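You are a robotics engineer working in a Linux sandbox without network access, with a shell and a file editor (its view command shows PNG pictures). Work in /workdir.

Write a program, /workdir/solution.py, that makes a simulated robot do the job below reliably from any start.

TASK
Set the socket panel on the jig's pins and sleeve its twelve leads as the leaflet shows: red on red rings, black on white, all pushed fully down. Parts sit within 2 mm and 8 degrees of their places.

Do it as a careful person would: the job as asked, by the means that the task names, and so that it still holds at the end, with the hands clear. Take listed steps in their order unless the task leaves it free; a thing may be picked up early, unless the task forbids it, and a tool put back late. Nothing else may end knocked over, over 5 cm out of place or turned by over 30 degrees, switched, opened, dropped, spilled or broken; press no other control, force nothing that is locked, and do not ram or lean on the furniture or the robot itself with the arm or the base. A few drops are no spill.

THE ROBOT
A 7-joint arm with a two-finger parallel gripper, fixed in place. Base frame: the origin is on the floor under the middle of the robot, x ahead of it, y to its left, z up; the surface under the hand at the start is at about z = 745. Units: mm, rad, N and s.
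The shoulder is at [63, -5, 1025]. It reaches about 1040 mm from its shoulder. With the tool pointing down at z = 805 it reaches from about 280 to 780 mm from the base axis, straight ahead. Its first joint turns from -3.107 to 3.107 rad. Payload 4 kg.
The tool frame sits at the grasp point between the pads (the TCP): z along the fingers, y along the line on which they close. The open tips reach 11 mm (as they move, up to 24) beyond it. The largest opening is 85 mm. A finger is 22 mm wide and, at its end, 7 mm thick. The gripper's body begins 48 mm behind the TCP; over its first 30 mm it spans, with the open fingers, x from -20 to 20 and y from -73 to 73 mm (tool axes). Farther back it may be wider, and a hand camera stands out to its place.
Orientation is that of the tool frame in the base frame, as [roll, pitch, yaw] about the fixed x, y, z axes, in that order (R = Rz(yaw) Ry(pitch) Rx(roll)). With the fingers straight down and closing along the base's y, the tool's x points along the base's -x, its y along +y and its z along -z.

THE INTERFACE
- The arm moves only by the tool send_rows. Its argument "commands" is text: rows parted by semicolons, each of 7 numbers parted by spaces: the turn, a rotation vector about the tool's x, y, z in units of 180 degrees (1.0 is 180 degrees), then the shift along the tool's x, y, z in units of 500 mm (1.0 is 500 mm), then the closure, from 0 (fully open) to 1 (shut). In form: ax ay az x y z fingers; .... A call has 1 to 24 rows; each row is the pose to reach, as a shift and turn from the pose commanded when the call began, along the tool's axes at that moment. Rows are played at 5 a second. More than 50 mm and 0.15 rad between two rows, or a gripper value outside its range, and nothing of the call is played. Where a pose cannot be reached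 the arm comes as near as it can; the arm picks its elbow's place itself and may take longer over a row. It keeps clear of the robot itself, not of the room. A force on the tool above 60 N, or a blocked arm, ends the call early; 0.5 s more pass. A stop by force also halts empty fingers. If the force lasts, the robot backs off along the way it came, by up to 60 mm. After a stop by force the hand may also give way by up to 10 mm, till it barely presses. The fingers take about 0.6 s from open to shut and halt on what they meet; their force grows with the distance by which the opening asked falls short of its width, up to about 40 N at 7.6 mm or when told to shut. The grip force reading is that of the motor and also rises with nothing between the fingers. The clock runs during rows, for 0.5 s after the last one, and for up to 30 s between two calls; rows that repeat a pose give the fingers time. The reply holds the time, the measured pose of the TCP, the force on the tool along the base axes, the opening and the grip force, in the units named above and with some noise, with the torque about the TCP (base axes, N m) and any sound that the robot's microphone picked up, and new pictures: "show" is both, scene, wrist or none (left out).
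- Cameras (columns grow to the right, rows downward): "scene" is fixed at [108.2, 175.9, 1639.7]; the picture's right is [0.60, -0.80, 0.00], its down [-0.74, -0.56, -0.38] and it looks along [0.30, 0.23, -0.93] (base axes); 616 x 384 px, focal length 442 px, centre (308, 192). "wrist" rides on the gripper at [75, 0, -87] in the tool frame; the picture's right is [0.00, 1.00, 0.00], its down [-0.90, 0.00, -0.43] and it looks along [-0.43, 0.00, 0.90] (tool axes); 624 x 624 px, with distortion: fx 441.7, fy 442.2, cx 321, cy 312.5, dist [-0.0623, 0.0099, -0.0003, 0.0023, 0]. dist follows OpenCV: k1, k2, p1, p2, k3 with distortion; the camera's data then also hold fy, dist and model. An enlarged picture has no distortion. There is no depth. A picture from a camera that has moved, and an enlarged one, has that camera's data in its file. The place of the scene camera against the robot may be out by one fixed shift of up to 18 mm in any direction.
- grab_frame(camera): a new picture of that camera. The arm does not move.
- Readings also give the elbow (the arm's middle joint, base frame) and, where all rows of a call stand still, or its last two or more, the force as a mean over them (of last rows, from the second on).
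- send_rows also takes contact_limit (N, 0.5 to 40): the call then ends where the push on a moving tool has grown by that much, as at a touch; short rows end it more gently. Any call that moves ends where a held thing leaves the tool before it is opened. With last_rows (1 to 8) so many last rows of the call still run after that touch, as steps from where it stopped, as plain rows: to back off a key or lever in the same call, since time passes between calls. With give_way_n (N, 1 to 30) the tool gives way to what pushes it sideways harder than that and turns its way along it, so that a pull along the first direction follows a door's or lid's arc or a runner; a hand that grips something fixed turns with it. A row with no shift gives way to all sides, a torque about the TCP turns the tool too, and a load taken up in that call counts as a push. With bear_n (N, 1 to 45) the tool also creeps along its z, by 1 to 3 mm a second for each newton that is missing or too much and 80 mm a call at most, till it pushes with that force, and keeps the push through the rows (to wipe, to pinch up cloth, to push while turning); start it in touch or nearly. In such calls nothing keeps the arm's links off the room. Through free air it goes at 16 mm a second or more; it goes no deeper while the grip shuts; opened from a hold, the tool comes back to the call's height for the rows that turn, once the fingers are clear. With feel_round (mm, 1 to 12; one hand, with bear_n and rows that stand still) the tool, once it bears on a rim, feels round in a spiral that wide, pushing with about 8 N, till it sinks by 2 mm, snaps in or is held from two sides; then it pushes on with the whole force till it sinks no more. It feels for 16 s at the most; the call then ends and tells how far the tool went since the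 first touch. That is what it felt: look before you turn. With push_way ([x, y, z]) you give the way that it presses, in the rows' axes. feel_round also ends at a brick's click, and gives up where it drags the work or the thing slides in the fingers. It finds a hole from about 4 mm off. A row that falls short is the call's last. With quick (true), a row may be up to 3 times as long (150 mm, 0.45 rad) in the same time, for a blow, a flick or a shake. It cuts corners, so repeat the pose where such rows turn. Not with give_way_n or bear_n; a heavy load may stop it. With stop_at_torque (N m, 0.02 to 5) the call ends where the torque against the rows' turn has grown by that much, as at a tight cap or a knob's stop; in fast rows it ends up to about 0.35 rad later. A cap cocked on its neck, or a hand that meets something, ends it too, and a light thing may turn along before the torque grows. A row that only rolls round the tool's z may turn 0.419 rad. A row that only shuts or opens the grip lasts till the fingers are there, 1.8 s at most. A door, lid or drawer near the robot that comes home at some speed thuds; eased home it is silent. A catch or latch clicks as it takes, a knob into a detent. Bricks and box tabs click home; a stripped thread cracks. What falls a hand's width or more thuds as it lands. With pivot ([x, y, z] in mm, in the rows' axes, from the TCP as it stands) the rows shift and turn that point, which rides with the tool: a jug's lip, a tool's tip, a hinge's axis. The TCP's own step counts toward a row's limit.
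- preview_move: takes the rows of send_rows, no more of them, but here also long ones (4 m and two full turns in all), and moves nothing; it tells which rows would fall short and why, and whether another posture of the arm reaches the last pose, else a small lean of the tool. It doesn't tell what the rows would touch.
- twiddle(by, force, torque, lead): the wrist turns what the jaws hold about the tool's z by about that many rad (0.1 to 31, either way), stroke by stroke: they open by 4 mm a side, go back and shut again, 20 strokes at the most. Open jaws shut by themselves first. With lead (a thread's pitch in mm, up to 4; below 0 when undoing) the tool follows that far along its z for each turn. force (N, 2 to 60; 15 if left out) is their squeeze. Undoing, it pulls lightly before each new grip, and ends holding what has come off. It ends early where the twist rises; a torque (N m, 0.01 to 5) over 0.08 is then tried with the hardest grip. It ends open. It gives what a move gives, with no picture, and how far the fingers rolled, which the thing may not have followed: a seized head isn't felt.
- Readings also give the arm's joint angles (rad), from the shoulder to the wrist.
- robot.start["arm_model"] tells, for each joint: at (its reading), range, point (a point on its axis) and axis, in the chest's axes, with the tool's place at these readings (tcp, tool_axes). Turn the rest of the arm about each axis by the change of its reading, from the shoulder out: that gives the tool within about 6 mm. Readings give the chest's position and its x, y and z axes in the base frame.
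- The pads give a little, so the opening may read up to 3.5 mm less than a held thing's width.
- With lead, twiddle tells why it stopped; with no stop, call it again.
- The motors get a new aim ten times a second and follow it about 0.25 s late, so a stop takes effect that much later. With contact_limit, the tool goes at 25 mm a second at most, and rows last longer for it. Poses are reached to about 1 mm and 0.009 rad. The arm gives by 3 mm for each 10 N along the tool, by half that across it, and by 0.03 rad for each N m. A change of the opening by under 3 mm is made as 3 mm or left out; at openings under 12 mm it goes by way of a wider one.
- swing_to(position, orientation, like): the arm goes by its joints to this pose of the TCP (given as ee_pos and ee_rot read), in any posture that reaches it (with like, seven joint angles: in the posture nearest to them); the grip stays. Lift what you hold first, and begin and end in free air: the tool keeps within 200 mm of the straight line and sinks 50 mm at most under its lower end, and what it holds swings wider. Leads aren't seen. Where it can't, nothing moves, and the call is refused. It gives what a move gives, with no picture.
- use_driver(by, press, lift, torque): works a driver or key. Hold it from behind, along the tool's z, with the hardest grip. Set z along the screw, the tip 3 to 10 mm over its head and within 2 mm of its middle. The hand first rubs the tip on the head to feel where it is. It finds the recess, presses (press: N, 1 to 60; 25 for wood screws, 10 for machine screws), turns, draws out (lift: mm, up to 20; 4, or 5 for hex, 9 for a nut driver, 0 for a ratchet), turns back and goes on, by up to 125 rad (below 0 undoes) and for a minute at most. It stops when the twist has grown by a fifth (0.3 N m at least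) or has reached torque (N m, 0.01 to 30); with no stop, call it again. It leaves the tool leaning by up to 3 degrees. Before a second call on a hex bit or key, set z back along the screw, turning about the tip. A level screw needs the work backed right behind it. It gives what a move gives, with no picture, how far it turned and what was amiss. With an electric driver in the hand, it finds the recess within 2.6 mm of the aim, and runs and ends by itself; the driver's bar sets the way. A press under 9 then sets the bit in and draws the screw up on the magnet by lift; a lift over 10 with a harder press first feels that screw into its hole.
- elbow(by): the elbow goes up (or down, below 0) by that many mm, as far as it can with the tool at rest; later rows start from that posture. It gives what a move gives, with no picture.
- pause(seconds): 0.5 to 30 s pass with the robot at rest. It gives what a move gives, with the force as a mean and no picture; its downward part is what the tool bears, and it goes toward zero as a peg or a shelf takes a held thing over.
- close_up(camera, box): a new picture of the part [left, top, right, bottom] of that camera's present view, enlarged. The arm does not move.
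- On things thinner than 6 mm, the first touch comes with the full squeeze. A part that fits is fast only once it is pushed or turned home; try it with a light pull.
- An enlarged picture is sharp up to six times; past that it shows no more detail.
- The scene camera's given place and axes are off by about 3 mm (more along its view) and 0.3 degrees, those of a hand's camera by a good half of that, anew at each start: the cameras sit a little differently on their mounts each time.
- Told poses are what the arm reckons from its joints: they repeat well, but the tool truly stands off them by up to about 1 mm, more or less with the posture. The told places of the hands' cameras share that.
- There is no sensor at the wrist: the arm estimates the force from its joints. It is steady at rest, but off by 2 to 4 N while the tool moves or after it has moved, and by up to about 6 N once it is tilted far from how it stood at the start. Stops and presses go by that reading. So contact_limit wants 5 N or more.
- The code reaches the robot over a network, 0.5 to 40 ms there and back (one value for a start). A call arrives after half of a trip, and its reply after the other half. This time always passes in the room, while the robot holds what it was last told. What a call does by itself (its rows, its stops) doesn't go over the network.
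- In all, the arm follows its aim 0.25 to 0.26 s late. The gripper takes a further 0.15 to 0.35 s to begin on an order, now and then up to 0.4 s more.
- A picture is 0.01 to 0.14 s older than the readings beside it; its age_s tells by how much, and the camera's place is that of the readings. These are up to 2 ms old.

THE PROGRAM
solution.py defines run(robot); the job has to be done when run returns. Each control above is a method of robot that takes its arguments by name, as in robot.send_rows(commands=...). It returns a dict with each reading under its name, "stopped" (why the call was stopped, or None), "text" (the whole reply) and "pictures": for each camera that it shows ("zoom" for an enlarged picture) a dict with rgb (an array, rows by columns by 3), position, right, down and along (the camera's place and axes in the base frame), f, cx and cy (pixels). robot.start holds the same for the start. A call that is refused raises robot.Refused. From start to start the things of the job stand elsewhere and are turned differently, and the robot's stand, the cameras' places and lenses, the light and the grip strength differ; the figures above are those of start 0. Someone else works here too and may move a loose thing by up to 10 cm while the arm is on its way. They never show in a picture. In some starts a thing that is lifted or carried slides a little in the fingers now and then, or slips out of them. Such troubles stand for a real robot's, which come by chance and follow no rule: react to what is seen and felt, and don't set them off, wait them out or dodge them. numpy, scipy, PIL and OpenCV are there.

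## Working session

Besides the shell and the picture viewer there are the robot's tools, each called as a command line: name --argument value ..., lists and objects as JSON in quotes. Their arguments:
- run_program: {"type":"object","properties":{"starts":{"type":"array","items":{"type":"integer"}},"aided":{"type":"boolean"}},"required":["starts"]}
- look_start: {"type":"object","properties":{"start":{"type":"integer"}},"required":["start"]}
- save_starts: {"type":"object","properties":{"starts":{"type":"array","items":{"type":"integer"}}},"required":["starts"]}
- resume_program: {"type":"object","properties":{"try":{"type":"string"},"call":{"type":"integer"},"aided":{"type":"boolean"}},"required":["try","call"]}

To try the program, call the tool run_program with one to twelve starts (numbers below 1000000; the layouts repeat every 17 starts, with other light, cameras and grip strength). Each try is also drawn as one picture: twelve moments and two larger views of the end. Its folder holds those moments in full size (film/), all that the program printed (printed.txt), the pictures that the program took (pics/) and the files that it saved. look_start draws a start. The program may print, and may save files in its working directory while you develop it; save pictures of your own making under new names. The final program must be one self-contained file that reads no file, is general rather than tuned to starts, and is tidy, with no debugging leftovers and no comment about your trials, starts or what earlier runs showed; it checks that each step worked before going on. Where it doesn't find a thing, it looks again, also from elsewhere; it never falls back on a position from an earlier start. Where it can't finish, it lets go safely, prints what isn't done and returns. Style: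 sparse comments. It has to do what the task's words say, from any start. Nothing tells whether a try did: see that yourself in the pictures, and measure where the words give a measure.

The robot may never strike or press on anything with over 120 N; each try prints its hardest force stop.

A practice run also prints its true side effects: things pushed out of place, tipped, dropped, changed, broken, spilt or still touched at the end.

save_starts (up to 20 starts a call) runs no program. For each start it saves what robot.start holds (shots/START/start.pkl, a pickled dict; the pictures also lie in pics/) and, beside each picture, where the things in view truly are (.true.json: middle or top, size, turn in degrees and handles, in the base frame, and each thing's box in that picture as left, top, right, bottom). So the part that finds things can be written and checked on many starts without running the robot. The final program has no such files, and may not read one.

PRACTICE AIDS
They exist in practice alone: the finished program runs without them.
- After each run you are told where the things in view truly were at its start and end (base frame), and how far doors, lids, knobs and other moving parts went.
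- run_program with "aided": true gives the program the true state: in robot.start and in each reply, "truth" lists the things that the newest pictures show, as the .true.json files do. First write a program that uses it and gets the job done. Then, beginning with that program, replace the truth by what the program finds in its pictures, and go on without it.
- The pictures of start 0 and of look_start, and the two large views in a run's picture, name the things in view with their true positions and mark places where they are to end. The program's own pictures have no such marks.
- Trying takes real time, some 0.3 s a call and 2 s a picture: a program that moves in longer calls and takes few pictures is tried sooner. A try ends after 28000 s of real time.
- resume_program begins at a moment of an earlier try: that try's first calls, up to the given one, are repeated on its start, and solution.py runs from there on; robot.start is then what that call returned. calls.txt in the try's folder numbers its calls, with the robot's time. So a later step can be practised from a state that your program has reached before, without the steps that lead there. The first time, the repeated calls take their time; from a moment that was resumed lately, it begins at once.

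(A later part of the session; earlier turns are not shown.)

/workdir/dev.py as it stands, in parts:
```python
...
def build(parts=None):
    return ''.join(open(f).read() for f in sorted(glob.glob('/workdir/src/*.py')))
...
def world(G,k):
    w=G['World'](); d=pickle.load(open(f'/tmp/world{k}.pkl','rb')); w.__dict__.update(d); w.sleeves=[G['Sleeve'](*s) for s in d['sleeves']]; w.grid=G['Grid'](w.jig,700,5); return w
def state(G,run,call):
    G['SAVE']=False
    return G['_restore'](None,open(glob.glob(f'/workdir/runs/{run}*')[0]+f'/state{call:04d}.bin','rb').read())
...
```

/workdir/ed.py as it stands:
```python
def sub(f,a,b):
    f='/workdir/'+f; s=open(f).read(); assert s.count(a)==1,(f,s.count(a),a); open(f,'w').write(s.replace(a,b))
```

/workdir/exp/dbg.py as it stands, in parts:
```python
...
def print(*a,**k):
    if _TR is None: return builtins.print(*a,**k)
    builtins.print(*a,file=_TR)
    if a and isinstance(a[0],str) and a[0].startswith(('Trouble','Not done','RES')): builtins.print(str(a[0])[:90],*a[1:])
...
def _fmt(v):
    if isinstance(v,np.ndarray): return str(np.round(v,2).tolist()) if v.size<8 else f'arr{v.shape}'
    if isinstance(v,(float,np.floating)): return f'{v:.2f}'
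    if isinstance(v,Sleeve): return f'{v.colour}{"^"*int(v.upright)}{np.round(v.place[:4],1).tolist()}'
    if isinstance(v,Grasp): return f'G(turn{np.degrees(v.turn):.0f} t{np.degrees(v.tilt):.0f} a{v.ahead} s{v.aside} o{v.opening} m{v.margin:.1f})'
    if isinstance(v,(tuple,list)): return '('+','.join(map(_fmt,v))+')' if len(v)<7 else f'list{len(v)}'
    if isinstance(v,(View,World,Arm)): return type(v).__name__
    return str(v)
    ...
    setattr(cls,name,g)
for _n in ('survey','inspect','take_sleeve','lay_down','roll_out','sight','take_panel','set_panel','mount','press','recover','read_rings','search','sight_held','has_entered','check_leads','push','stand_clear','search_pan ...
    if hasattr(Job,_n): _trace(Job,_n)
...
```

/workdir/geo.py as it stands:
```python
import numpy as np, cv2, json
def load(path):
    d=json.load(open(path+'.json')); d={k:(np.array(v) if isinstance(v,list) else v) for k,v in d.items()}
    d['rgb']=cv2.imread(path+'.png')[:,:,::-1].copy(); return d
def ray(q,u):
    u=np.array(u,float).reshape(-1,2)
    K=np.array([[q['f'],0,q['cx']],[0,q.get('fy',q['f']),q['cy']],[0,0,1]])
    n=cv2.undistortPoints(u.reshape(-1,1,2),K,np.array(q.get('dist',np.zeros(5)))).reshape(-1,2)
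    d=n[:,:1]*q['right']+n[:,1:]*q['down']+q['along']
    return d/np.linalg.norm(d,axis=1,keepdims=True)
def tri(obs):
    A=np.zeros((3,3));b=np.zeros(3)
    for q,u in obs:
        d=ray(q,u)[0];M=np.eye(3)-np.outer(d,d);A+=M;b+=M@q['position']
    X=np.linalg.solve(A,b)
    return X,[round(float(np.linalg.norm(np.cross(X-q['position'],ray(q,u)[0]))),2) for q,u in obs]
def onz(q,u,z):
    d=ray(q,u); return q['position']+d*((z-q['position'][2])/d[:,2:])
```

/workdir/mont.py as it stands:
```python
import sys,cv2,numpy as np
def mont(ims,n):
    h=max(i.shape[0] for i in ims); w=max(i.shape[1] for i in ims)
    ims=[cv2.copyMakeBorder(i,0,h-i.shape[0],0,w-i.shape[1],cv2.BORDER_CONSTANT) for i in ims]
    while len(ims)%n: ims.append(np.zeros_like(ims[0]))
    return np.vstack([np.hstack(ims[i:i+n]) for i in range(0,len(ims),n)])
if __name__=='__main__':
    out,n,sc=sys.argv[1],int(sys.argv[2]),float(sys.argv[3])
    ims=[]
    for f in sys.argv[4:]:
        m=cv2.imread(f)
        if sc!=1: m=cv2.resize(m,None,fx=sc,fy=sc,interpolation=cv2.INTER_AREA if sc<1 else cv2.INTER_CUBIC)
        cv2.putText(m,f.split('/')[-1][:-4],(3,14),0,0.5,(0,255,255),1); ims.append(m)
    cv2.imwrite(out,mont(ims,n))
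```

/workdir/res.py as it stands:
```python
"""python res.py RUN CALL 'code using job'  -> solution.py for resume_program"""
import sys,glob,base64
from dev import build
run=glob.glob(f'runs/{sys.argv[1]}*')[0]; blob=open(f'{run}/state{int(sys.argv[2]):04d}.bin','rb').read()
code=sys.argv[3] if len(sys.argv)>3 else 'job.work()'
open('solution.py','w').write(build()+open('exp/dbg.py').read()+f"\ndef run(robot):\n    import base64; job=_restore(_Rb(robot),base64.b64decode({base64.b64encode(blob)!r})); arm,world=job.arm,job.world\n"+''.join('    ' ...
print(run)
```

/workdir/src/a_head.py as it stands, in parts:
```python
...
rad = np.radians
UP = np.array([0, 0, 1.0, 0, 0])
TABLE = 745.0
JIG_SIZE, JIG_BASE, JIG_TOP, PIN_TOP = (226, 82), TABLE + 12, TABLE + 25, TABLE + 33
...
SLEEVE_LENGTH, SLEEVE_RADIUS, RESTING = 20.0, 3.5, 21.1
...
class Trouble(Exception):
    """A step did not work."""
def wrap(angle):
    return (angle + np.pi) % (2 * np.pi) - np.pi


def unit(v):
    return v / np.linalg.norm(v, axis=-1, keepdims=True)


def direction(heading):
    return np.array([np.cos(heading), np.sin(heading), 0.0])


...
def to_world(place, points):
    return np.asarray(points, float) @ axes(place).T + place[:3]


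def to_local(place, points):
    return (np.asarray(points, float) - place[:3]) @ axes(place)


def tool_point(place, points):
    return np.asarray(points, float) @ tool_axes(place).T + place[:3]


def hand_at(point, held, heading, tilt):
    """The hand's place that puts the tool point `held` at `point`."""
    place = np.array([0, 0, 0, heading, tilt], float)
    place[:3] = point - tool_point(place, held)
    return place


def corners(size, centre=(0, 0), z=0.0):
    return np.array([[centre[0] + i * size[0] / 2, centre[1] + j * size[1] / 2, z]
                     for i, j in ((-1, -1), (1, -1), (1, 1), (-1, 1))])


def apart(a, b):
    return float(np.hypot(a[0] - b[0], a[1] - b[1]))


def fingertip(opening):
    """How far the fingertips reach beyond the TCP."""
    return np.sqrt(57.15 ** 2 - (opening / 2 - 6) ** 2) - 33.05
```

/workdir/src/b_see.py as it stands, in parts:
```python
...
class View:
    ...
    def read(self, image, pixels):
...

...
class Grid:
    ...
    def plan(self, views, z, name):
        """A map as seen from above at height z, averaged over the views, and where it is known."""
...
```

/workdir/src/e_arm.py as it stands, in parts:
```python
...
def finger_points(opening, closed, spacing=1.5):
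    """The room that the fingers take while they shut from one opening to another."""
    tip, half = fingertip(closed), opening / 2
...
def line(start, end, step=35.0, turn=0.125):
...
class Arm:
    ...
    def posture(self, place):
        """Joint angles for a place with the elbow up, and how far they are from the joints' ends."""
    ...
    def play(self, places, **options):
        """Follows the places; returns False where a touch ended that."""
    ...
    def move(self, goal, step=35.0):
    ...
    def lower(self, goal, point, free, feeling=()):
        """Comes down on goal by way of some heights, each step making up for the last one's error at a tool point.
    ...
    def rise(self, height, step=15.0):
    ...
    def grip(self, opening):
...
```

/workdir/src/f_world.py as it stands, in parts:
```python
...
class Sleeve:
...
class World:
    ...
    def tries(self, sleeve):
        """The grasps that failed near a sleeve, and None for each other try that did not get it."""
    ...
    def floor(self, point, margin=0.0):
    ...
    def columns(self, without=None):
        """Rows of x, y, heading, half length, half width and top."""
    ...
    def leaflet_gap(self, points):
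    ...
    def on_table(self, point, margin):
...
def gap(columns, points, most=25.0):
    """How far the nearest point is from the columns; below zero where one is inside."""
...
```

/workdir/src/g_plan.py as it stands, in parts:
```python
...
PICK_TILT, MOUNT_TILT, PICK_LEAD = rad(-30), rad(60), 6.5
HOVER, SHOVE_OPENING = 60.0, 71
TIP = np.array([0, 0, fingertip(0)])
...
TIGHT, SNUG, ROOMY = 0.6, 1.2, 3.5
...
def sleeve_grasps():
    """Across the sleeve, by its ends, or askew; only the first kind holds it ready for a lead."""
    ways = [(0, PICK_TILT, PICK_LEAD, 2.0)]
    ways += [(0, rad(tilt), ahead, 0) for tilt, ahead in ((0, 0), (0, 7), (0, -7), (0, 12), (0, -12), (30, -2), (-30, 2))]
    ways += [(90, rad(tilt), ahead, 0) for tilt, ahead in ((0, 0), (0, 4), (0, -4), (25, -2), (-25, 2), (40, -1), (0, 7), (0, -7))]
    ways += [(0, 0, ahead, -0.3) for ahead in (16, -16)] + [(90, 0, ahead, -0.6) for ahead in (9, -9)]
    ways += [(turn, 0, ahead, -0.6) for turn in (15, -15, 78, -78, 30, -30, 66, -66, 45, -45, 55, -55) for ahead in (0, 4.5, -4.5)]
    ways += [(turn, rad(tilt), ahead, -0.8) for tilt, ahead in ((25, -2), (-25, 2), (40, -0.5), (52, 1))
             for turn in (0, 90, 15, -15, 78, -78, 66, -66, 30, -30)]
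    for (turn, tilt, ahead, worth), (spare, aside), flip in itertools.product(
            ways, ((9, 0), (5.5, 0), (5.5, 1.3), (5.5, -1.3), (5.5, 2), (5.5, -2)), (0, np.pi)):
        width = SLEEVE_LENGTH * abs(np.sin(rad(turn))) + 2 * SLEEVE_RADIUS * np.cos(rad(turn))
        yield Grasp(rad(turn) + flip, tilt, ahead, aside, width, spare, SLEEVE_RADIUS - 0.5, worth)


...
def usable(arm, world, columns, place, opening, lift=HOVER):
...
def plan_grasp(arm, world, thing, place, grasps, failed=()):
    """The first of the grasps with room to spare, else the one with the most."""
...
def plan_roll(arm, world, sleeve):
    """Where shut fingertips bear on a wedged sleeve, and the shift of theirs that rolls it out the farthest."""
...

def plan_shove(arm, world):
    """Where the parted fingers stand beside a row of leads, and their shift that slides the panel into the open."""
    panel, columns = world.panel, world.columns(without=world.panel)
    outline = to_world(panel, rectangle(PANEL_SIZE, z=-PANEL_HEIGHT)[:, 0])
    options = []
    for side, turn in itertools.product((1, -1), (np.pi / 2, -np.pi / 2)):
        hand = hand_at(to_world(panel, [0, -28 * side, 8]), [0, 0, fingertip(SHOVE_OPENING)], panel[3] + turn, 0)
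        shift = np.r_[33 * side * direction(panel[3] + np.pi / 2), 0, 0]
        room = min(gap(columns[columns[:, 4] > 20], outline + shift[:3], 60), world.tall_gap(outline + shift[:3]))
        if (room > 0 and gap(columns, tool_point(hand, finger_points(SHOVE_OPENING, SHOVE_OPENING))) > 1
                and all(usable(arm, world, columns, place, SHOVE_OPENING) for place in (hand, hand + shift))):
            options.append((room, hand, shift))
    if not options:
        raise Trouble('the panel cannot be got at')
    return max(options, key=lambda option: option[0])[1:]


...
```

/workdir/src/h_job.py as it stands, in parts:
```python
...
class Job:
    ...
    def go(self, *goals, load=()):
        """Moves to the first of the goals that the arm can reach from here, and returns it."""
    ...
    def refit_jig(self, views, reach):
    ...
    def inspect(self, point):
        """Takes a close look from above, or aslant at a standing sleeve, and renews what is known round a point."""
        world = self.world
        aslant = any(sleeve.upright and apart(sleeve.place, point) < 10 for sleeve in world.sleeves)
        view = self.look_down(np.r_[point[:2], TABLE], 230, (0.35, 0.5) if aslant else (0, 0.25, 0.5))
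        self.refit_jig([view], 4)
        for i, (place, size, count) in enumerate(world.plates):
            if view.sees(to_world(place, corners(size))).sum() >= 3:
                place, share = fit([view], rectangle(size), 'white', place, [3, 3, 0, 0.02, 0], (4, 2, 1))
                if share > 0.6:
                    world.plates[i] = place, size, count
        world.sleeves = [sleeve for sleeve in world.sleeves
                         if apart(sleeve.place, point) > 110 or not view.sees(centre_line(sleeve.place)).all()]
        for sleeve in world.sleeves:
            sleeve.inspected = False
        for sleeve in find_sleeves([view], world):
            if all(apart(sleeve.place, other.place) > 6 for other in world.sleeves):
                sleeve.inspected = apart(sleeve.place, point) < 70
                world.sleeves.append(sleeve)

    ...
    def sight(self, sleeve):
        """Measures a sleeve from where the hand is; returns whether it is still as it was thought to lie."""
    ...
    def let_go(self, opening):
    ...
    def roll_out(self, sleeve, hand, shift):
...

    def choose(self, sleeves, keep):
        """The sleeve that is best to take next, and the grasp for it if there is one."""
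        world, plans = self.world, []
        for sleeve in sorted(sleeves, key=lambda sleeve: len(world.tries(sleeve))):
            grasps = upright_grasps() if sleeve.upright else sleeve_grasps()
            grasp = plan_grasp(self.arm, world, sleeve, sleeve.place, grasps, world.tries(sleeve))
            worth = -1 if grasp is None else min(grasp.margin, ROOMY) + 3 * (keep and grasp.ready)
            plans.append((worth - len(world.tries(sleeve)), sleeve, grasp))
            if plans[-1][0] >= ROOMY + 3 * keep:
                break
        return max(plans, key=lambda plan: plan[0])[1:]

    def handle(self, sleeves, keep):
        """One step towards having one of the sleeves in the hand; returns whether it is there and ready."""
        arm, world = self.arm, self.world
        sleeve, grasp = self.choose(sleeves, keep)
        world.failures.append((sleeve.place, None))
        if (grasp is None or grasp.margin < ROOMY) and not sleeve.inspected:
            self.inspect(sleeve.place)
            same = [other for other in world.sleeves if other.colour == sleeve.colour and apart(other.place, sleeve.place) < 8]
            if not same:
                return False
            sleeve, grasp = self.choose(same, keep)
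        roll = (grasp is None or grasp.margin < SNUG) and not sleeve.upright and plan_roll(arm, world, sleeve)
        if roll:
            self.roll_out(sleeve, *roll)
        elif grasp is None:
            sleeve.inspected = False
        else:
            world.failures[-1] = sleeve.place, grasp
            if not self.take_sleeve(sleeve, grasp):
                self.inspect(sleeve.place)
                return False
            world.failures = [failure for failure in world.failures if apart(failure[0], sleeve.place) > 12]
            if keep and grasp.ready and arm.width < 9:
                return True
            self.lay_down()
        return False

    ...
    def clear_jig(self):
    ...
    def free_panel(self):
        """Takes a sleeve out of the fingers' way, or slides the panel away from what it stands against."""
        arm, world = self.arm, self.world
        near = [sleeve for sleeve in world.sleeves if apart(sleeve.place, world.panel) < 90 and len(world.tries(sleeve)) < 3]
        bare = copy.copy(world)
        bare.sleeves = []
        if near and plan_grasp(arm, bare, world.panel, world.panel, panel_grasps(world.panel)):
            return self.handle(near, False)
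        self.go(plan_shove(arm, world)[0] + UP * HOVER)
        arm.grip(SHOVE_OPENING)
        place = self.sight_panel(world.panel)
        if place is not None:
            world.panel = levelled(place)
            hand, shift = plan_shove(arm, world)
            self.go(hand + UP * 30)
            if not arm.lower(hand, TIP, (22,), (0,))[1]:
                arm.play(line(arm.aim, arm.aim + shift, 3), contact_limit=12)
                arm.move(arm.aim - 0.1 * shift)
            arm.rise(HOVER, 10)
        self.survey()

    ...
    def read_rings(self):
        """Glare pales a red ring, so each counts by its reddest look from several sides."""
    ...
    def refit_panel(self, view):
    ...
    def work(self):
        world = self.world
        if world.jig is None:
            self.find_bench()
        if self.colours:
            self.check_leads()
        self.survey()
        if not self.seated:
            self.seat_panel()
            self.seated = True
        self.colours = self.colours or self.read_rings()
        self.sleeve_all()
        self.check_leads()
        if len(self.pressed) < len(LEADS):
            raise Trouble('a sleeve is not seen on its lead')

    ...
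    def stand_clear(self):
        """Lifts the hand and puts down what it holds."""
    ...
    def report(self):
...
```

View /tmp/mc.png

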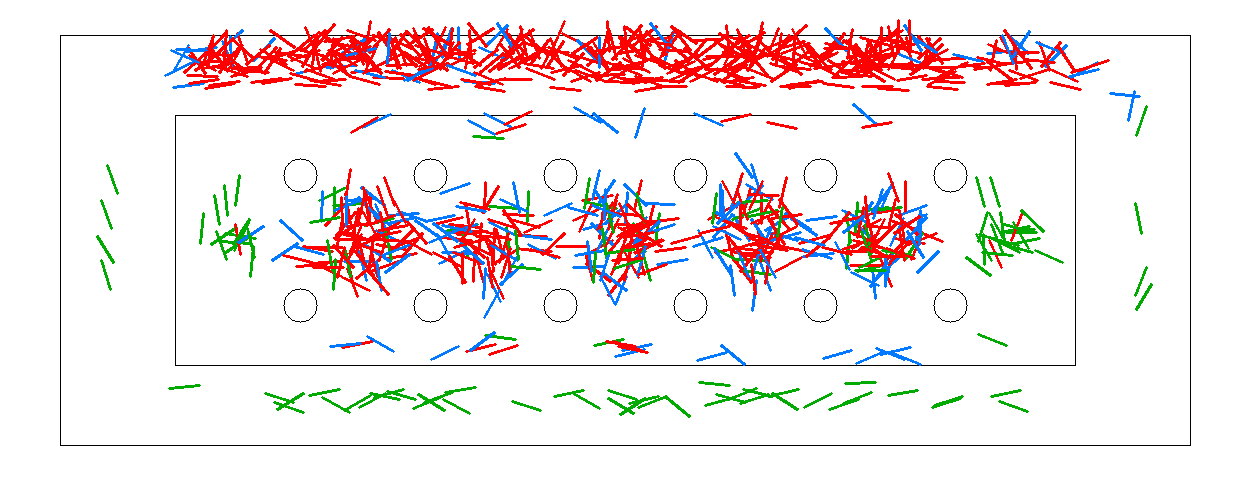

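```bash
cd /workdir; cat > mcl.py <<'E'
import sys,pickle
from dev import *
G={'__name__':'__main__'}; exec(build()+open('exp/dbg.py').read(),G); globals().update({k:v for k,v in G.items() if not k.startswith('__') and k!='print'})
import glob
def setup(run):
    calls=sorted(int(f[-8:-4]) for f in glob.glob(f'runs/{run}/state*.bin'))
    job=state(G,run,calls[-1]); job.world.sleeves=[]; job.world.sleeved=set(); return job,job.arm,job.world
E
cat > /tmp/q.py <<'E'
import sys; sys.path.insert(0,'/workdir')
from mcl import *
for run in ['050_start231','050_start236','050_start244','050_start114','051_start306','051_start308','050_start109','050_start111']:
    job,arm,w=setup(run)
    print(run,w.jig.round(),'r',round(apart(w.jig,arm.shoulder)),'leaflet',to_local(w.jig,w.leaflet[:3]).round(),np.degrees(wrap(w.leaflet[3]-w.jig[3])).round())
    for y in (33,-33):
      for a in (0,0.7,1.57):
        place=np.r_[to_world(w.jig,[5,y+np.sign(y)*a*2,0])[:2],JIG_BASE+3.5,w.jig[3]+a,0]
        s=Sleeve('black',place); w.sleeves=[s]
        g=plan_grasp(arm,w,s,place,sleeve_grasps()); r=plan_roll(arm,w,s)
        h=hand_at(place[:3]+[0,0,3.5],TIP,w.jig[3],0)
        print('  ',y,a,_fmt(g),bool(r),'room %.2f %.2f'%(arm.posture(h)[1],arm.posture(h+UP*60)[1]))
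E
python /tmp/q.py
```

```text
050_start231 [567. 447. 770.   6.   0.] r 676 leaflet [-126.  130.  -25.] -1.0Traceback (most recent call last):
  File "/tmp/q.py", line 12, in <module>
    print('  ',y,a,_fmt(g),bool(r),'room %.2f %.2f'%(arm.posture(h)[1],arm.posture(h+UP*60)[1]))
                   ^^^^
NameError: name '_fmt' is not defined
```

```bash
cd /workdir; echo "_fmt=G['_fmt']" >> mcl.py; python /tmp/q.py
```

```text
050_start231 [567. 447. 770.   6.   0.] r 676 leaflet [-126.  130.  -25.] -1.0Traceback (most recent call last):
  File "/tmp/q.py", line 12, in <module>
    print('  ',y,a,_fmt(g),bool(r),'room %.2f %.2f'%(arm.posture(h)[1],arm.posture(h+UP*60)[1]))
                   ^^^^
NameError: name '_fmt' is not defined
```

```bash
cd /workdir; sed -i 's/_fmt(g)/G["_fmt"](g)/' /tmp/q.py; python /tmp/q.py
```

```text
050_start231 [567. 447. 770.   6.   0.] r 676 leaflet [-126.  130.  -25.] -1.0
   33 0 None False room 0.25 0.14
   33 0.7 None False room 0.24 0.12
   33 1.57 None False room 0.22 0.10
   -33 0 G(turn270 t0 a7 s0 o29.0 m4.5) True room 0.75 0.69
   -33 0.7 G(turn225 t0 a4.5 s0 o24.6 m2.4) True room 0.76 0.70
   -33 1.57 G(turn180 t0 a7 s0 o16.0 m4.5) False room 0.77 0.71
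050_start236 [567. 375. 770.   5.   0.] r 631 leaflet [-86. 173. -25.] -15.0
   33 0 G(turn90 t0 a7 s0 o29.0 m3.4) True room 0.62 0.55
   33 0.7 G(turn45 t0 a4.5 s1.3 o24.6 m0.8) True room 0.61 0.55
   33 1.57 G(turn0 t0 a7 s0 o16.0 m4.5) False room 0.60 0.53
   -33 0 G(turn270 t0 a7 s0 o29.0 m4.5) True room 0.88 0.93
   -33 0.7 G(turn225 t0 a4.5 s0 o24.6 m1.9) True room 0.87 0.94
   -33 1.57 G(turn180 t0 a7 s0 o16.0 m4.5) False room 0.87 0.94
050_start244 [531. 483. 770.   5.   0.] r 675 leaflet [-167.  142.  -25.] -19.0
   33 0 None False room 0.26 0.16
   33 0.7 None False room 0.25 0.14
   33 1.57 None False room 0.23 0.12
   -33 0 G(turn270 t0 a7 s0 o29.0 m4.4) True room 0.76 0.70
   -33 0.7 G(turn225 t0 a4.5 s0 o24.6 m1.7) True room 0.77 0.71
   -33 1.57 G(turn180 t0 a7 s0 o16.0 m4.5) False room 0.78 0.72
050_start114 [461. 412. 770.   5.   0.] r 574 leaflet [ 44. 157. -25.] 1.0
   33 0 G(turn90 t0 a7 s0 o29.0 m3.8) True room 0.90 0.89
   33 0.7 G(turn45 t0 a4.5 s1.3 o24.6 m1.2) True room 0.90 0.88
   33 1.57 G(turn0 t0 a7 s0 o16.0 m4.5) False room 0.91 0.87
   -33 0 G(turn270 t0 a7 s0 o29.0 m4.2) True room 0.73 0.87
   -33 0.7 G(turn225 t0 a4.5 s0 o24.6 m1.5) True room 0.73 0.86
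   -33 1.57 G(turn180 t0 a7 s0 o16.0 m4.5) False room 0.72 0.86
051_start306 [496. 376. 770.   5.   0.] r 576 leaflet [-74. 138. -25.] 0.0
   33 0 G(turn90 t0 a7 s0 o29.0 m3.9) True room 0.90 0.88
   33 0.7 G(turn45 t0 a4.5 s1.3 o24.6 m1.3) True room 0.91 0.87
   33 1.57 G(turn0 t0 a7 s0 o16.0 m4.5) False room 0.91 0.86
   -33 0 G(turn270 t0 a7 s0 o29.0 m4.0) True room 0.73 0.87
   -33 0.7 G(turn225 t0 a4.5 s1.3 o24.6 m1.4) True room 0.73 0.87
   -33 1.57 G(turn180 t0 a7 s0 o16.0 m4.5) False room 0.73 0.86
051_start308 [354. 448. 770.   6.   0.] r 536 leaflet [ 69. 145. -25.] 1.0
   33 0 G(turn90 t0 a7 s0 o29.0 m4.1) True room 0.79 0.88
   33 0.7 G(turn45 t0 a4.5 s0 o24.6 m1.5) True room 0.80 0.88
   33 1.57 G(turn0 t0 a7 s0 o16.0 m4.5) False room 0.80 0.88
   -33 0 G(turn270 t0 a7 s0 o29.0 m3.8) True room 0.64 0.79
   -33 0.7 G(turn225 t0 a4.5 s1.3 o24.6 m1.3) True room 0.64 0.78
   -33 1.57 G(turn180 t0 a7 s0 o16.0 m4.5) False room 0.64 0.78
050_start109 [497. 376. 770.   5.   0.] r 576 leaflet [-73. 125. -25.] 12.0
   33 0 G(turn90 t0 a7 s0 o29.0 m3.8) True room 0.90 0.88
   33 0.7 G(turn45 t0 a4.5 s1.3 o24.6 m1.2) True room 0.91 0.87
   33 1.57 G(turn0 t0 a7 s0 o16.0 m4.5) False room 0.91 0.86
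   -33 0 G(turn270 t0 a7 s0 o29.0 m4.1) True room 0.73 0.87
   -33 0.7 G(turn225 t0 a4.5 s1.3 o24.6 m1.4) True room 0.73 0.87
   -33 1.57 G(turn180 t0 a7 s0 o16.0 m4.5) False room 0.73 0.86
050_start111 [389. 483. 770.   5.   0.] r 584 leaflet [139.  91. -25.] -1.0
   33 0 G(turn90 t0 a7 s0 o29.0 m3.8) True room 0.90 0.85
   33 0.7 G(turn45 t0 a4.5 s1.3 o24.6 m1.2) True room 0.89 0.84
   33 1.57 G(turn0 t0 a7 s0 o16.0 m4.5) False room 0.88 0.83
   -33 0 G(turn270 t0 a7 s0 o29.0 m4.1) True room 0.75 0.88
   -33 0.7 G(turn225 t0 a4.5 s1.3 o24.6 m1.4) True room 0.75 0.88
   -33 1.57 G(turn180 t0 a7 s0 o16.0 m4.5) False room 0.74 0.87
```

```bash
cd /workdir; for f in runs/03[4-9]*/trace.txt runs/04*/trace.txt runs/05[01]*/trace.txt; do grep -n -B2 "left the tool\|slipped out" $f | grep -v "^--" | awk -v f=$(dirname $f) '{l[NR]=$0} /Trouble/ {print f, substr(l[NR-2],1,60), "|", substr(l[NR-1],1,52)}'; done | grep -v "stand_clear" | cut -c6-170 | head -50
```

```text
037_start208 28-[91s #54] mount 1 red | 29:   STOP send_rows stopped in row 11: the held thi
037_start215 70-[244s #149] mount 1 red | 71:   STOP send_rows stopped in row 10: the held thi
038_start210 69-[610s #352] mount 4 red | 70:   STOP send_rows stopped in row 9: the held thin
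045_start225 134-[374s #244] mount 2 black | 135:   STOP send_rows stopped in row 17: the held th
045_start225 188-[558s #353] mount 7 black | 189:   STOP send_rows stopped in row 15: the held th
045_start226 229- lower -> h -0.38 True off -0.31 -0.67 w 15.9 | 230:   STOP send_rows stopped in row 6: the held thi
045_start229 30-[122s #65] set_panel G(turn0 t0 a0 s0 o64 m5.0) [424.91,  | 31:   STOP send_rows stopped in row 14: the held thi
046_start210 45- lower -> h -0.20 False off 0.06 0.08 w 64.4 | 46:   STOP send_rows stopped in row 7: the held thin
046_start210 114-[847s #469] set_panel G(turn0 t0 a0 s0 o64 m5.0) [530.68 | 115:   STOP send_rows stopped in row 4: the held thi
046_start210 170- lower -> h -0.30 False off 0.19 -0.16 w 64.4 | 171:   STOP send_rows stopped in row 6: the held thi
050_start114 81-[272s #159] mount 4 red | 82:   STOP send_rows stopped in row 1: the held thin
050_start114 233-[660s #413] mount 7 black | 234:   STOP send_rows stopped in row 5: the held thi
```

```bash
cd /workdir; python - <<'E'
from ed import sub
sub('src/g_plan.py','''    ways += [(turn, rad(tilt), ahead, -0.8) for tilt, ahead in ((25, -2), (-25, 2), (40, -0.5), (52, 1))
             for turn in (0, 90, 15, -15, 78, -78, 66, -66, 30, -30)]
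''','''    ways += [(turn, rad(tilt), ahead, -0.8) for tilt, ahead in ((25, -2), (-25, 2), (40, -0.5), (52, 1))
             for turn in (0, 90, 15, -15, 78, -78, 66, -66, 30, -30)]
    ways += [(turn, rad(8), ahead, -0.8) for ahead in (-7, -3, 1) for turn in (0, 90, 15, -15, 78, -78, 66, -66, 30, -30, 45, -45, 55, -55)]
''')
E
cat > mc2.py <<'E'
from mcl import *
job,arm,w=setup(sys.argv[1]); X,Y0,Y1=map(float,sys.argv[3:6])
rng=np.random.default_rng(1); out=[]
t0=time.time()
while time.time()-t0<float(sys.argv[2]):
    k=rng.integers(0,12); order=[1,4,6,9,0,2,3,5,7,8,10,11]
    w.sleeved=set(int(i) for i in order[:k]); w.sleeves=[]
    p=to_world(w.jig,[rng.uniform(-X,X),rng.uniform(Y0,Y1),0]); top=w.floor(p)
    place=np.r_[p[:2],top+3.5,rng.uniform(0,np.pi),0]
    if not w.on_table(place,0) or w.leaflet_gap(place[None,:3])[0]<3: continue
    cols=w.columns(); line_=to_world(place,np.linspace(-10,10,11)[:,None]*[1,0,0])
    if min(gap(cols[cols[:,5]>top+0.5],q[None]) for q in line_[1:-1])<3.4: continue
    s=Sleeve('black',place); w.sleeves=[s]; t=time.time()
    g=plan_grasp(arm,w,s,place,sleeve_grasps())
    r=(g is None or g.margin<SNUG) and plan_roll(arm,w,s)
    p=(g is None or g.margin<SNUG) and not r and 'plan_sweep' in G and plan_sweep(arm,w,s)
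    loc=to_local(w.jig,place[:3])
    out.append((loc[0],loc[1],wrap(2*(place[3]-w.jig[3]))/2,top,'ok' if g and g.margin>=SNUG else 'roll' if r else 'sweep' if p else 'tight' if g else 'none',time.time()-t))
S=600/max(X,(Y1-Y0)*0.8); im=np.full((int((Y1-Y0)*S)+40,1250,3),255,np.uint8)
def P(x,y): return int(625+S*x),int(20+S*(Y1-y))
for x,y,h,a,b,top in w.columns():
    c=to_local(w.jig,to_world(np.r_[x,y,0,h,0],corners((2*a,2*b)))); cv2.polylines(im,[np.array([P(*q[:2]) for q in c])],True,(0,0,0))
c=to_local(w.jig,to_world(w.leaflet,corners((420,193),(0,96.5)))); cv2.polylines(im,[np.array([P(*q[:2]) for q in c])],True,(0,0,0))
from collections import Counter
for x,y,a,top,kind,_ in out:
    d=np.array([np.cos(a),np.sin(a)])*(3 if X<150 else 7)
    cv2.line(im,P(x-d[0],y-d[1]),P(x+d[0],y+d[1]),{'ok':(215,215,215),'roll':(0,170,0),'sweep':(200,0,200),'tight':(255,120,0),'none':(0,0,255)}[kind],1 if kind=='ok' else 2)
print(sorted(Counter(o[4] for o in out).items()),'max time',max(o[5] for o in out)); cv2.imwrite(sys.argv[6],im)
E
python mc2.py 050_start231 200 113 -41 41 /tmp/mca.png & python mc2.py 050_start231 200 360 -190 170 /tmp/mcb.png; wait; python -c "
import cv2,numpy as np
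cv2.imwrite('/tmp/mc.png',np.vstack([cv2.imread('/tmp/mca.png'),cv2.imread('/tmp/mcb.png')]))"
```

```text
[('none', 66), ('ok', 2253), ('roll', 1)] max time 1.7859580516815186
[('none', 15), ('ok', 403), ('roll', 2), ('tight', 9)] max time 2.0518436431884766
```

View /tmp/mc.png

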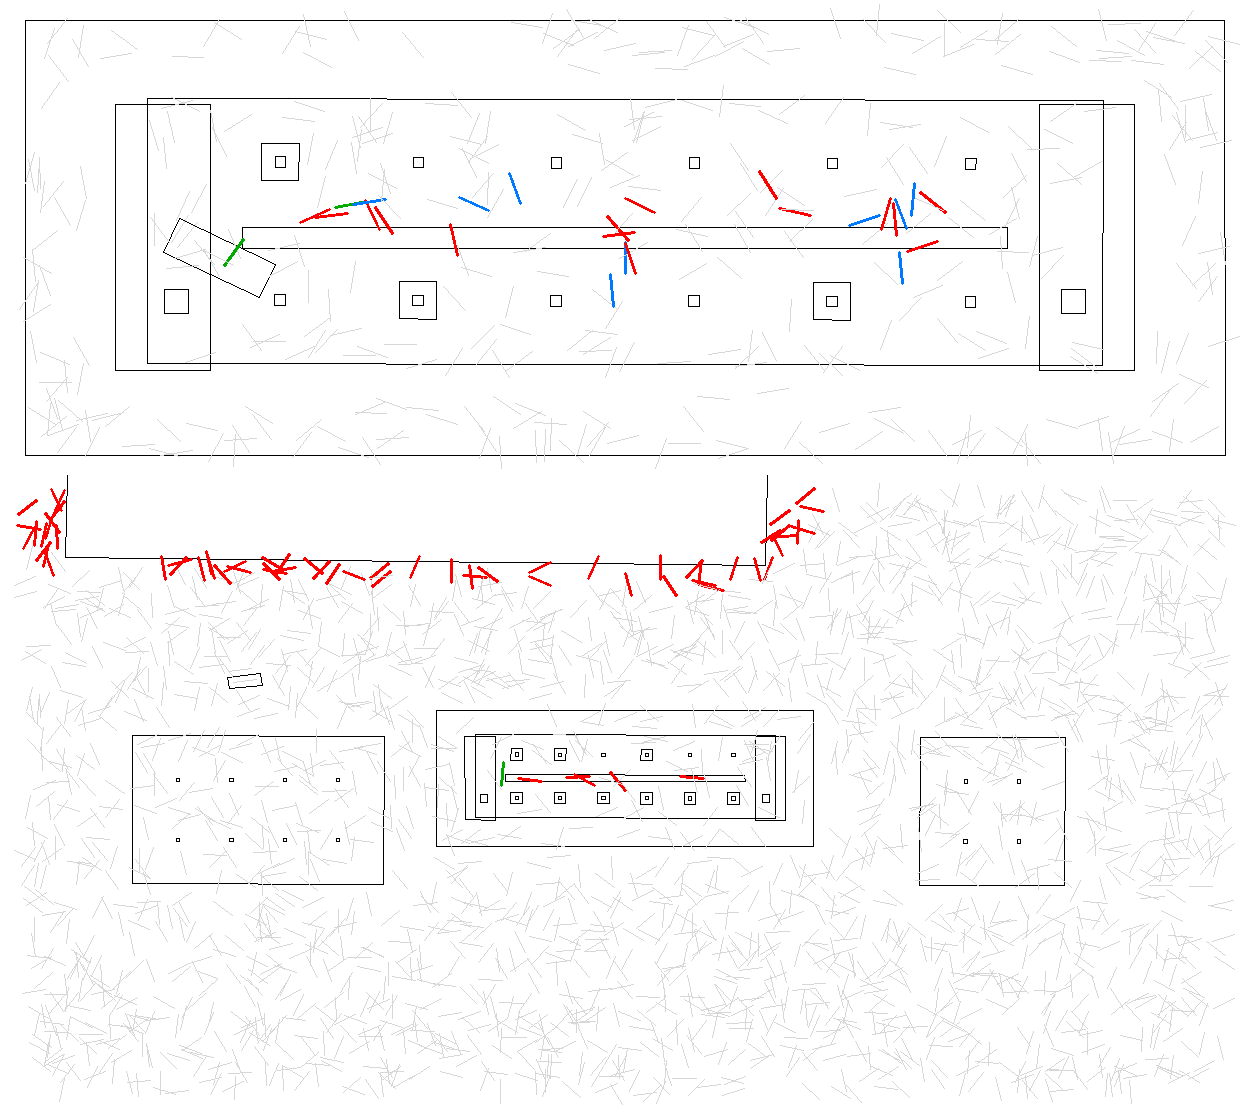

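```bash
cd /workdir; cat > /tmp/q.py <<'E'
import sys; sys.path.insert(0,'/workdir')
from mcl import *
for run in sys.argv[1:]:
    job,arm,w=setup(run); w.sleeved=set(range(6)); row=[]
    for x in (-150,-50,50,150):
      for y,a in ((-5.6,0),(-10,0),(-9,0.4),(-12.5,0.8),(-13.5,1.57)):
        place=np.r_[to_world(w.leaflet,[x,y,0])[:2],TABLE+3.5,w.leaflet[3]+a,0]
        s=Sleeve('black',place); w.sleeves=[s]
        g=plan_grasp(arm,w,s,place,sleeve_grasps()); r=g is None and plan_roll(arm,w,s)
        row.append('G' if g else 'r' if r else '.')
      row.append(f'({apart(place,arm.shoulder):.0f}) ')
    print(run,''.join(row),flush=True)
E
python /tmp/q.py 050_start231 050_start236 050_start244 050_start114 051_start306 & python /tmp/q.py 051_start308 050_start109 050_start111 051_start310 051_start311; wait
```

```text
051_start308 GG.GG(682) GG.GG(662) GGGGG(658) GGGGG(669) 
050_start109 GGGGG(678) GGGGG(680) GG.GG(697) .GG.G(727) 
050_start231 .GGGG(826) .GGGG(802) ...GG(791) .....(792) 
050_start111 GG.GG(664) GG.GG(653) GGGGG(657) GGGGG(675) 
050_start236 .GGGG(836) .GGGG(799) .GGGG(773) ....G(759) 
051_start310 .GGGG(736) GGGGG(710) .G.GG(699) GGGGG(701) 
051_start311 .GGGG(729) ...GG(719) .GGGG(724) .GGGG(742) 
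050_start244 ....G(912) .GGGG(852) .GGGG(799) ....G(756) 
050_start114 .GGGG(723) ..GGG(717) .GGGG(725) .GGGG(746) 
051_start306 .GGGG(721) GGGGG(703) ...GG(700) GG.GG(710) 
```

```bash
cd /workdir; python - <<'E'
from ed import sub
sub('src/g_plan.py','''    ways += [(turn, rad(8), ahead, -0.8) for ahead in (-7, -3, 1) for turn in (0, 90, 15, -15, 78, -78, 66, -66, 30, -30, 45, -45, 55, -55)]
''','''    ways += [(turn, rad(8), ahead, -0.8) for ahead in (-7, -3, 1) for turn in (0, 90, *askew)] + [(90, rad(8), -18, -1)]
''')
sub('src/g_plan.py','''    ways += [(turn, 0, ahead, -0.6) for turn in (15, -15, 78, -78, 30, -30, 66, -66, 45, -45, 55, -55) for ahead in (0, 4.5, -4.5)]
''','''    ways += [(turn, 0, ahead, -0.6) for turn in askew for ahead in (0, 4.5, -4.5)]
''')
sub('src/g_plan.py','''             for turn in (0, 90, 15, -15, 78, -78, 66, -66, 30, -30)]
''','''             for turn in (0, 90, *askew[:8])]
''')
sub('src/g_plan.py','''    ways = [(0, PICK_TILT, PICK_LEAD, 2.0)]
''','''    askew = (15, -15, 78, -78, 30, -30, 66, -66, 45, -45, 55, -55)
    ways = [(0, PICK_TILT, PICK_LEAD, 2.0)]
''')
sub('src/g_plan.py','HOVER, SHOVE_OPENING = 60.0, 71','HOVER, SHOVE_OPENING, SWEEP_OPENING = 60.0, 71, 64.5')
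sub('src/g_plan.py','''def plan_shove(arm, world):''','''def plan_sweeps(arm, world, sleeve):
    """Where one finger stands behind a sleeve that lies between the leads, and its shift that pushes it out."""
    columns, fingers = world.columns(without=sleeve), finger_points(SWEEP_OPENING, SWEEP_OPENING)
    higher, fingers = columns[columns[:, 5] > sleeve.place[2]], fingers[fingers[:, 2] > fingertip(SWEEP_OPENING) - 8]
    plans = []
    for heading, end in zip(world.panel[3] + np.arange(4) * np.pi / 2, (79, 20, 79, 20)):
        way, across = direction(heading), direction(heading + np.pi / 2)
        rear = min(to_world(sleeve.place, [[-10, 0, -1.5], [10, 0, -1.5]]), key=lambda point: point @ way)
        slant = abs(direction(sleeve.place[3]) @ across)
        distance = end + 2 - (sleeve.place[:3] - world.panel[:3]) @ way
        options = []
        for aside, side, turn in itertools.product(np.arange(-6, 6.1, 1), (1, -1), (0, np.pi)):
            point = rear - (13 + SLEEVE_RADIUS * slant) * way + (aside + side * (SWEEP_OPENING / 2 + 3.5)) * across
            hand = hand_at(point, [0, 0, fingertip(SWEEP_OPENING)], heading + turn, 0)
            room = min(gap(higher, tool_point(hand, fingers) + step * way, 2.5) for step in np.linspace(0, distance, 12))
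            if distance > 4 and room > 1 and usable(arm, world, columns, hand, SWEEP_OPENING):
                options.append((room - 0.3 * abs(aside) - 6 * slant - 0.02 * distance, hand, np.r_[distance * way, 0, 0]))
        plans += sorted(options, key=lambda option: -option[0])[:1]
    return [plan[1:] for plan in sorted(plans, key=lambda plan: -plan[0])]


def plan_shove(arm, world):''')
sub('src/h_job.py','''    def choose(self, sleeves, keep):''','''    def sweep_out(self, sleeve, hand, shift):
        self.go(hand + UP * 40)
        self.arm.grip(SWEEP_OPENING)
        place = self.sight(sleeve)
        if place is not None and apart(place, sleeve.place) < 3:
            hand[:2] += place[:2] - sleeve.place[:2]
            self.shove(hand, shift, (30, 24))
        self.inspect(sleeve.place + shift / 2)

    def shove(self, hand, shift, heights):
        """Comes down beside a thing and slides it along, unless it jams."""
        arm = self.arm
        if not arm.lower(hand, TIP, heights, (0,))[1]:
            arm.play(line(arm.aim, arm.aim + shift, 3), contact_limit=12)
            arm.move(arm.aim - 4 * unit(shift))
        arm.rise(HOVER, 10)

    def choose(self, sleeves, keep):''')
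sub('src/h_job.py','''            if not arm.lower(hand, TIP, (22,), (0,))[1]:
                arm.play(line(arm.aim, arm.aim + shift, 3), contact_limit=12)
                arm.move(arm.aim - 0.1 * shift)
            arm.rise(HOVER, 10)
''','''            self.shove(hand, shift, (22,))
''')
sub('src/h_job.py','''        roll = (grasp is None or grasp.margin < SNUG) and not sleeve.upright and plan_roll(arm, world, sleeve)
        if roll:
            self.roll_out(sleeve, *roll)
''','''        wedged = (grasp is None or grasp.margin < SNUG) and not sleeve.upright
        sweeps = wedged and self.seated and sleeve.place[2] > world.panel[2] and plan_sweeps(arm, world, sleeve)
        roll = wedged and not sweeps and plan_roll(arm, world, sleeve)
        if sweeps:
            self.sweep_out(sleeve, *sweeps[(len(world.tries(sleeve)) - 1) % len(sweeps)])
        elif roll:
            self.roll_out(sleeve, *roll)
''')
sub('src/h_job.py','''        self.refit_jig([view], 4)
        for i,''','''        self.refit_jig([view], 4)
        if self.seated and apart(point, world.panel) < 100:
            with contextlib.suppress(Trouble):
                self.refit_panel(view)
        for i,''')
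sub('src/h_job.py','''        self.colours = self.colours or self.read_rings()
''','''        self.colours = self.colours or self.read_rings()
        self.clear_jig()
''')
sub('exp/dbg.py',"'roll_out',","'roll_out','sweep_out',")
E
sed -i "s/'plan_sweep' in G and plan_sweep(arm,w,s)/place[2]>w.panel[2] and plan_sweeps(arm,w,s)/; s/and not r and place/and place/; s/'roll' if r else 'sweep' if p/'sweep' if p else 'roll' if r/; s/k=rng.integers(0,12)/k=rng.integers(6,12)/" mc2.py
python mc2.py 050_start231 250 90 -25 25 /tmp/mca.png & python mc2.py 051_start309 250 90 -25 25 /tmp/mcb.png; wait; python -c "
import cv2,numpy as np
cv2.imwrite('/tmp/mc.png',np.vstack([cv2.imread('/tmp/mca.png'),cv2.imread('/tmp/mcb.png')]))"
```

```text
[('ok', 205), ('sweep', 69)] max time 2.93589448928833
[('ok', 203), ('sweep', 67)] max time 3.1077651977539062
```

View /tmp/mc.png

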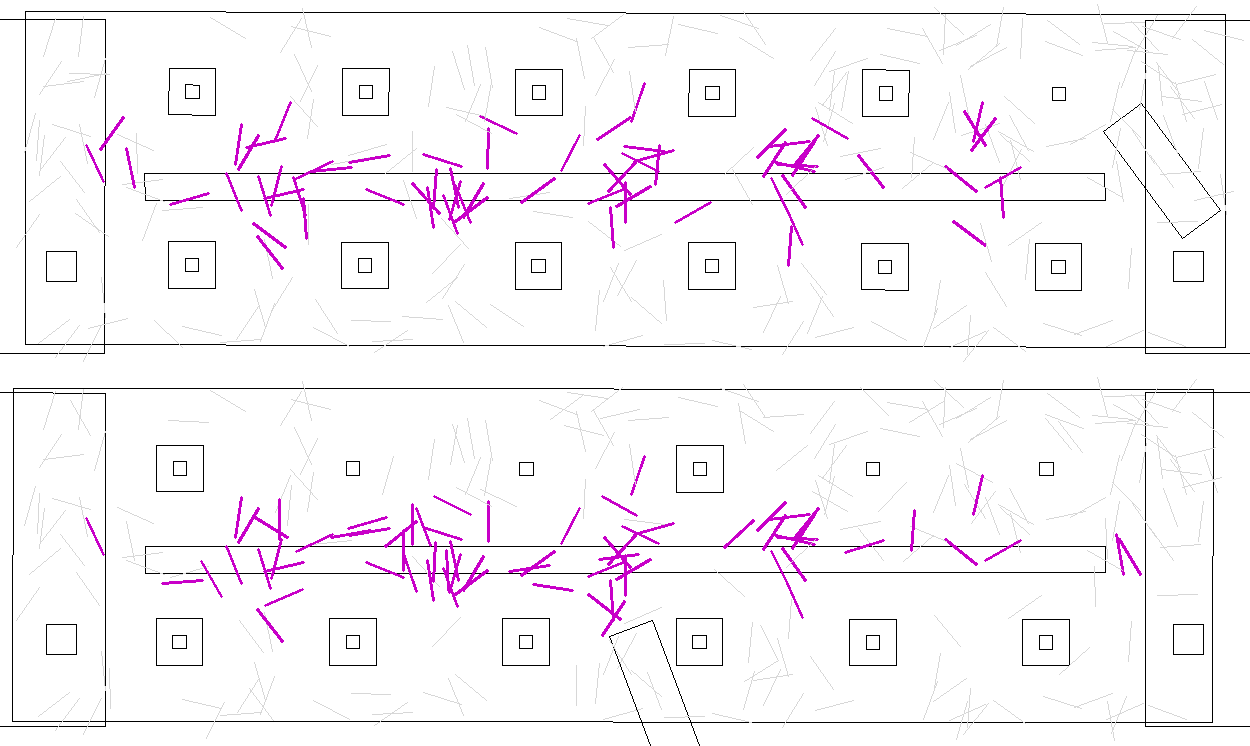

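```bash
cd /workdir; grep "\] mount" runs/051_start309/trace.txt | tail -2; cat exp/loop.txt; cat > exp/aisle.txt <<'E'
rng=np.random.default_rng(SEED); left=[COUNT]; _mount=Job.mount
def mount(self,index,colour):
    if left[0]>0:
        left[0]-=1; grasp=self.held[1]
        for _ in range(50):
            place=np.r_[to_world(world.panel,[rng.uniform(-55,55),rng.uniform(-3,3),3.5]),rng.uniform(0,2*np.pi),0]
            if usable(arm,world,world.columns(),grasp.hand(place)+UP*27,16): break
        self.go(grasp.hand(place)+UP*45); arm.rise(-18); self.let_go(16); arm.rise(40)
        builtins.print("RES drop",to_local(world.panel,place[:3]).round()[:2],round(np.degrees(wrap(place[3]-world.panel[3]))),round(arm.reply["time"])); print("DROP")
        raise Trouble("test drop")
    return _mount(self,index,colour)
Job.mount=mount
first=True
for _ in range(COUNT+4):
    try:
        if first: first=False; job.mount(11,"black")
        job.stand_clear(); job.work(); break
    except (Trouble,robot.Refused) as e:
        if "test" not in str(e): print(f"Trouble: {e}")
job.report()
E
C=$(grep "\] mount" runs/051_start309/trace.txt | tail -1 | sed 's/.*#\([0-9]*\)\].*/\1/'); echo $C; python res.py 051_start309 $C "$(sed 's/SEED/1/; s/COUNT/10/' exp/aisle.txt)"
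```

```text
[607s #381] mount 10 black
[681s #426] mount 11 black
for _ in range(N):
    try:
        job.stand_clear(); job.work(); break
    except Trouble as t:
        print(f'Trouble: {t}')
        if 'test drop' not in str(t): bad+=1
        if bad>=BAD: break
job.report()
426
runs/051_start309
```

resume_program --try "051_start309" --call 426

```text
start 309: the program ran to its end; ended at 2632 s after 1112 calls; force stops 0; side effects: none; picture: runs/058_start309/film.png
truly, at the start (base frame, mm): twelve-up socket panel middle [382.0, 601.0, 763.0], turned 129.0 degrees; long black sleeve middle [246.0, 687.0, 749.0], turned 29.0 degrees; long black sleeve middle [350.0, 340.0, 749.0], turned -84.0 degrees; long black sleeve middle [269.0, 427.0, 748.0], turned 162.0 degrees; long black sleeve middle [273.0, 352.0, 749.0], turned -172.0 degrees; long black sleeve middle [297.0, 488.0, 758.0], turned 33.0 degrees; long black sleeve middle [209.0, 448.0, 749.0], turned -37.0 degrees; long black sleeve middle [363.0, 301.0, 749.0], turned 5.0 degrees; long black sleeve middle [486.0, 538.0, 749.0], turned -30.0 degrees; long red sleeve middle [756.0, 189.0, 749.0], turned -162.0 degrees; long red sleeve middle [530.0, 480.0, 749.0], turned 113.0 degrees; long red sleeve middle [663.0, 381.0, 749.0], turned -95.0 degrees; long red sleeve middle [361.0, 250.0, 749.0], turned 7.0 degrees
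truly, at the end (base frame, mm): twelve-up socket panel middle [461.0, 412.0, 779.0], turned -45.0 degrees; long black sleeve middle [406.0, 449.0, 783.0], turned 100.0 degrees; long black sleeve middle [498.0, 357.0, 783.0], turned -89.0 degrees; long black sleeve middle [461.0, 430.0, 783.0], turned -88.0 degrees; long black sleeve middle [461.0, 394.0, 783.0], turned -53.0 degrees; long black sleeve middle [443.0, 412.0, 783.0], turned 148.0 degrees; long black sleeve middle [516.0, 375.0, 783.0], turned 179.0 degrees; long black sleeve middle [498.0, 394.0, 783.0], turned 78.0 degrees; long black sleeve middle [443.0, 449.0, 783.0], turned -28.0 degrees; long red sleeve middle [479.0, 412.0, 783.0], turned -45.0 degrees; long red sleeve middle [424.0, 467.0, 784.0], turned 125.0 degrees; long red sleeve middle [479.0, 375.0, 783.0], turned 134.0 degrees; long red sleeve middle [424.0, 430.0, 783.0], turned -45.0 degrees; leaflet middle [550.0, 655.0, 878.0], turned -46.0 degrees
RES drop [49. -1.] -163 692
RES drop [36. -1.] -117 891
RES drop [-52.   2.] -121 1006
RES drop [-19.   2.] 154 1177
RES drop [-5. -2.] -170 1316
RES drop [-33.  -1.] -45 1659
RES drop [-24.  -0.] 38 1861
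RES drop [51.  1.] -120 2040
RES drop [-25.  -2.] 34 2140
RES drop [ 2. -2.] -91 2270
Trouble: the arm was stopped: stopped in row 4: the held thing left the tool; the commande
```

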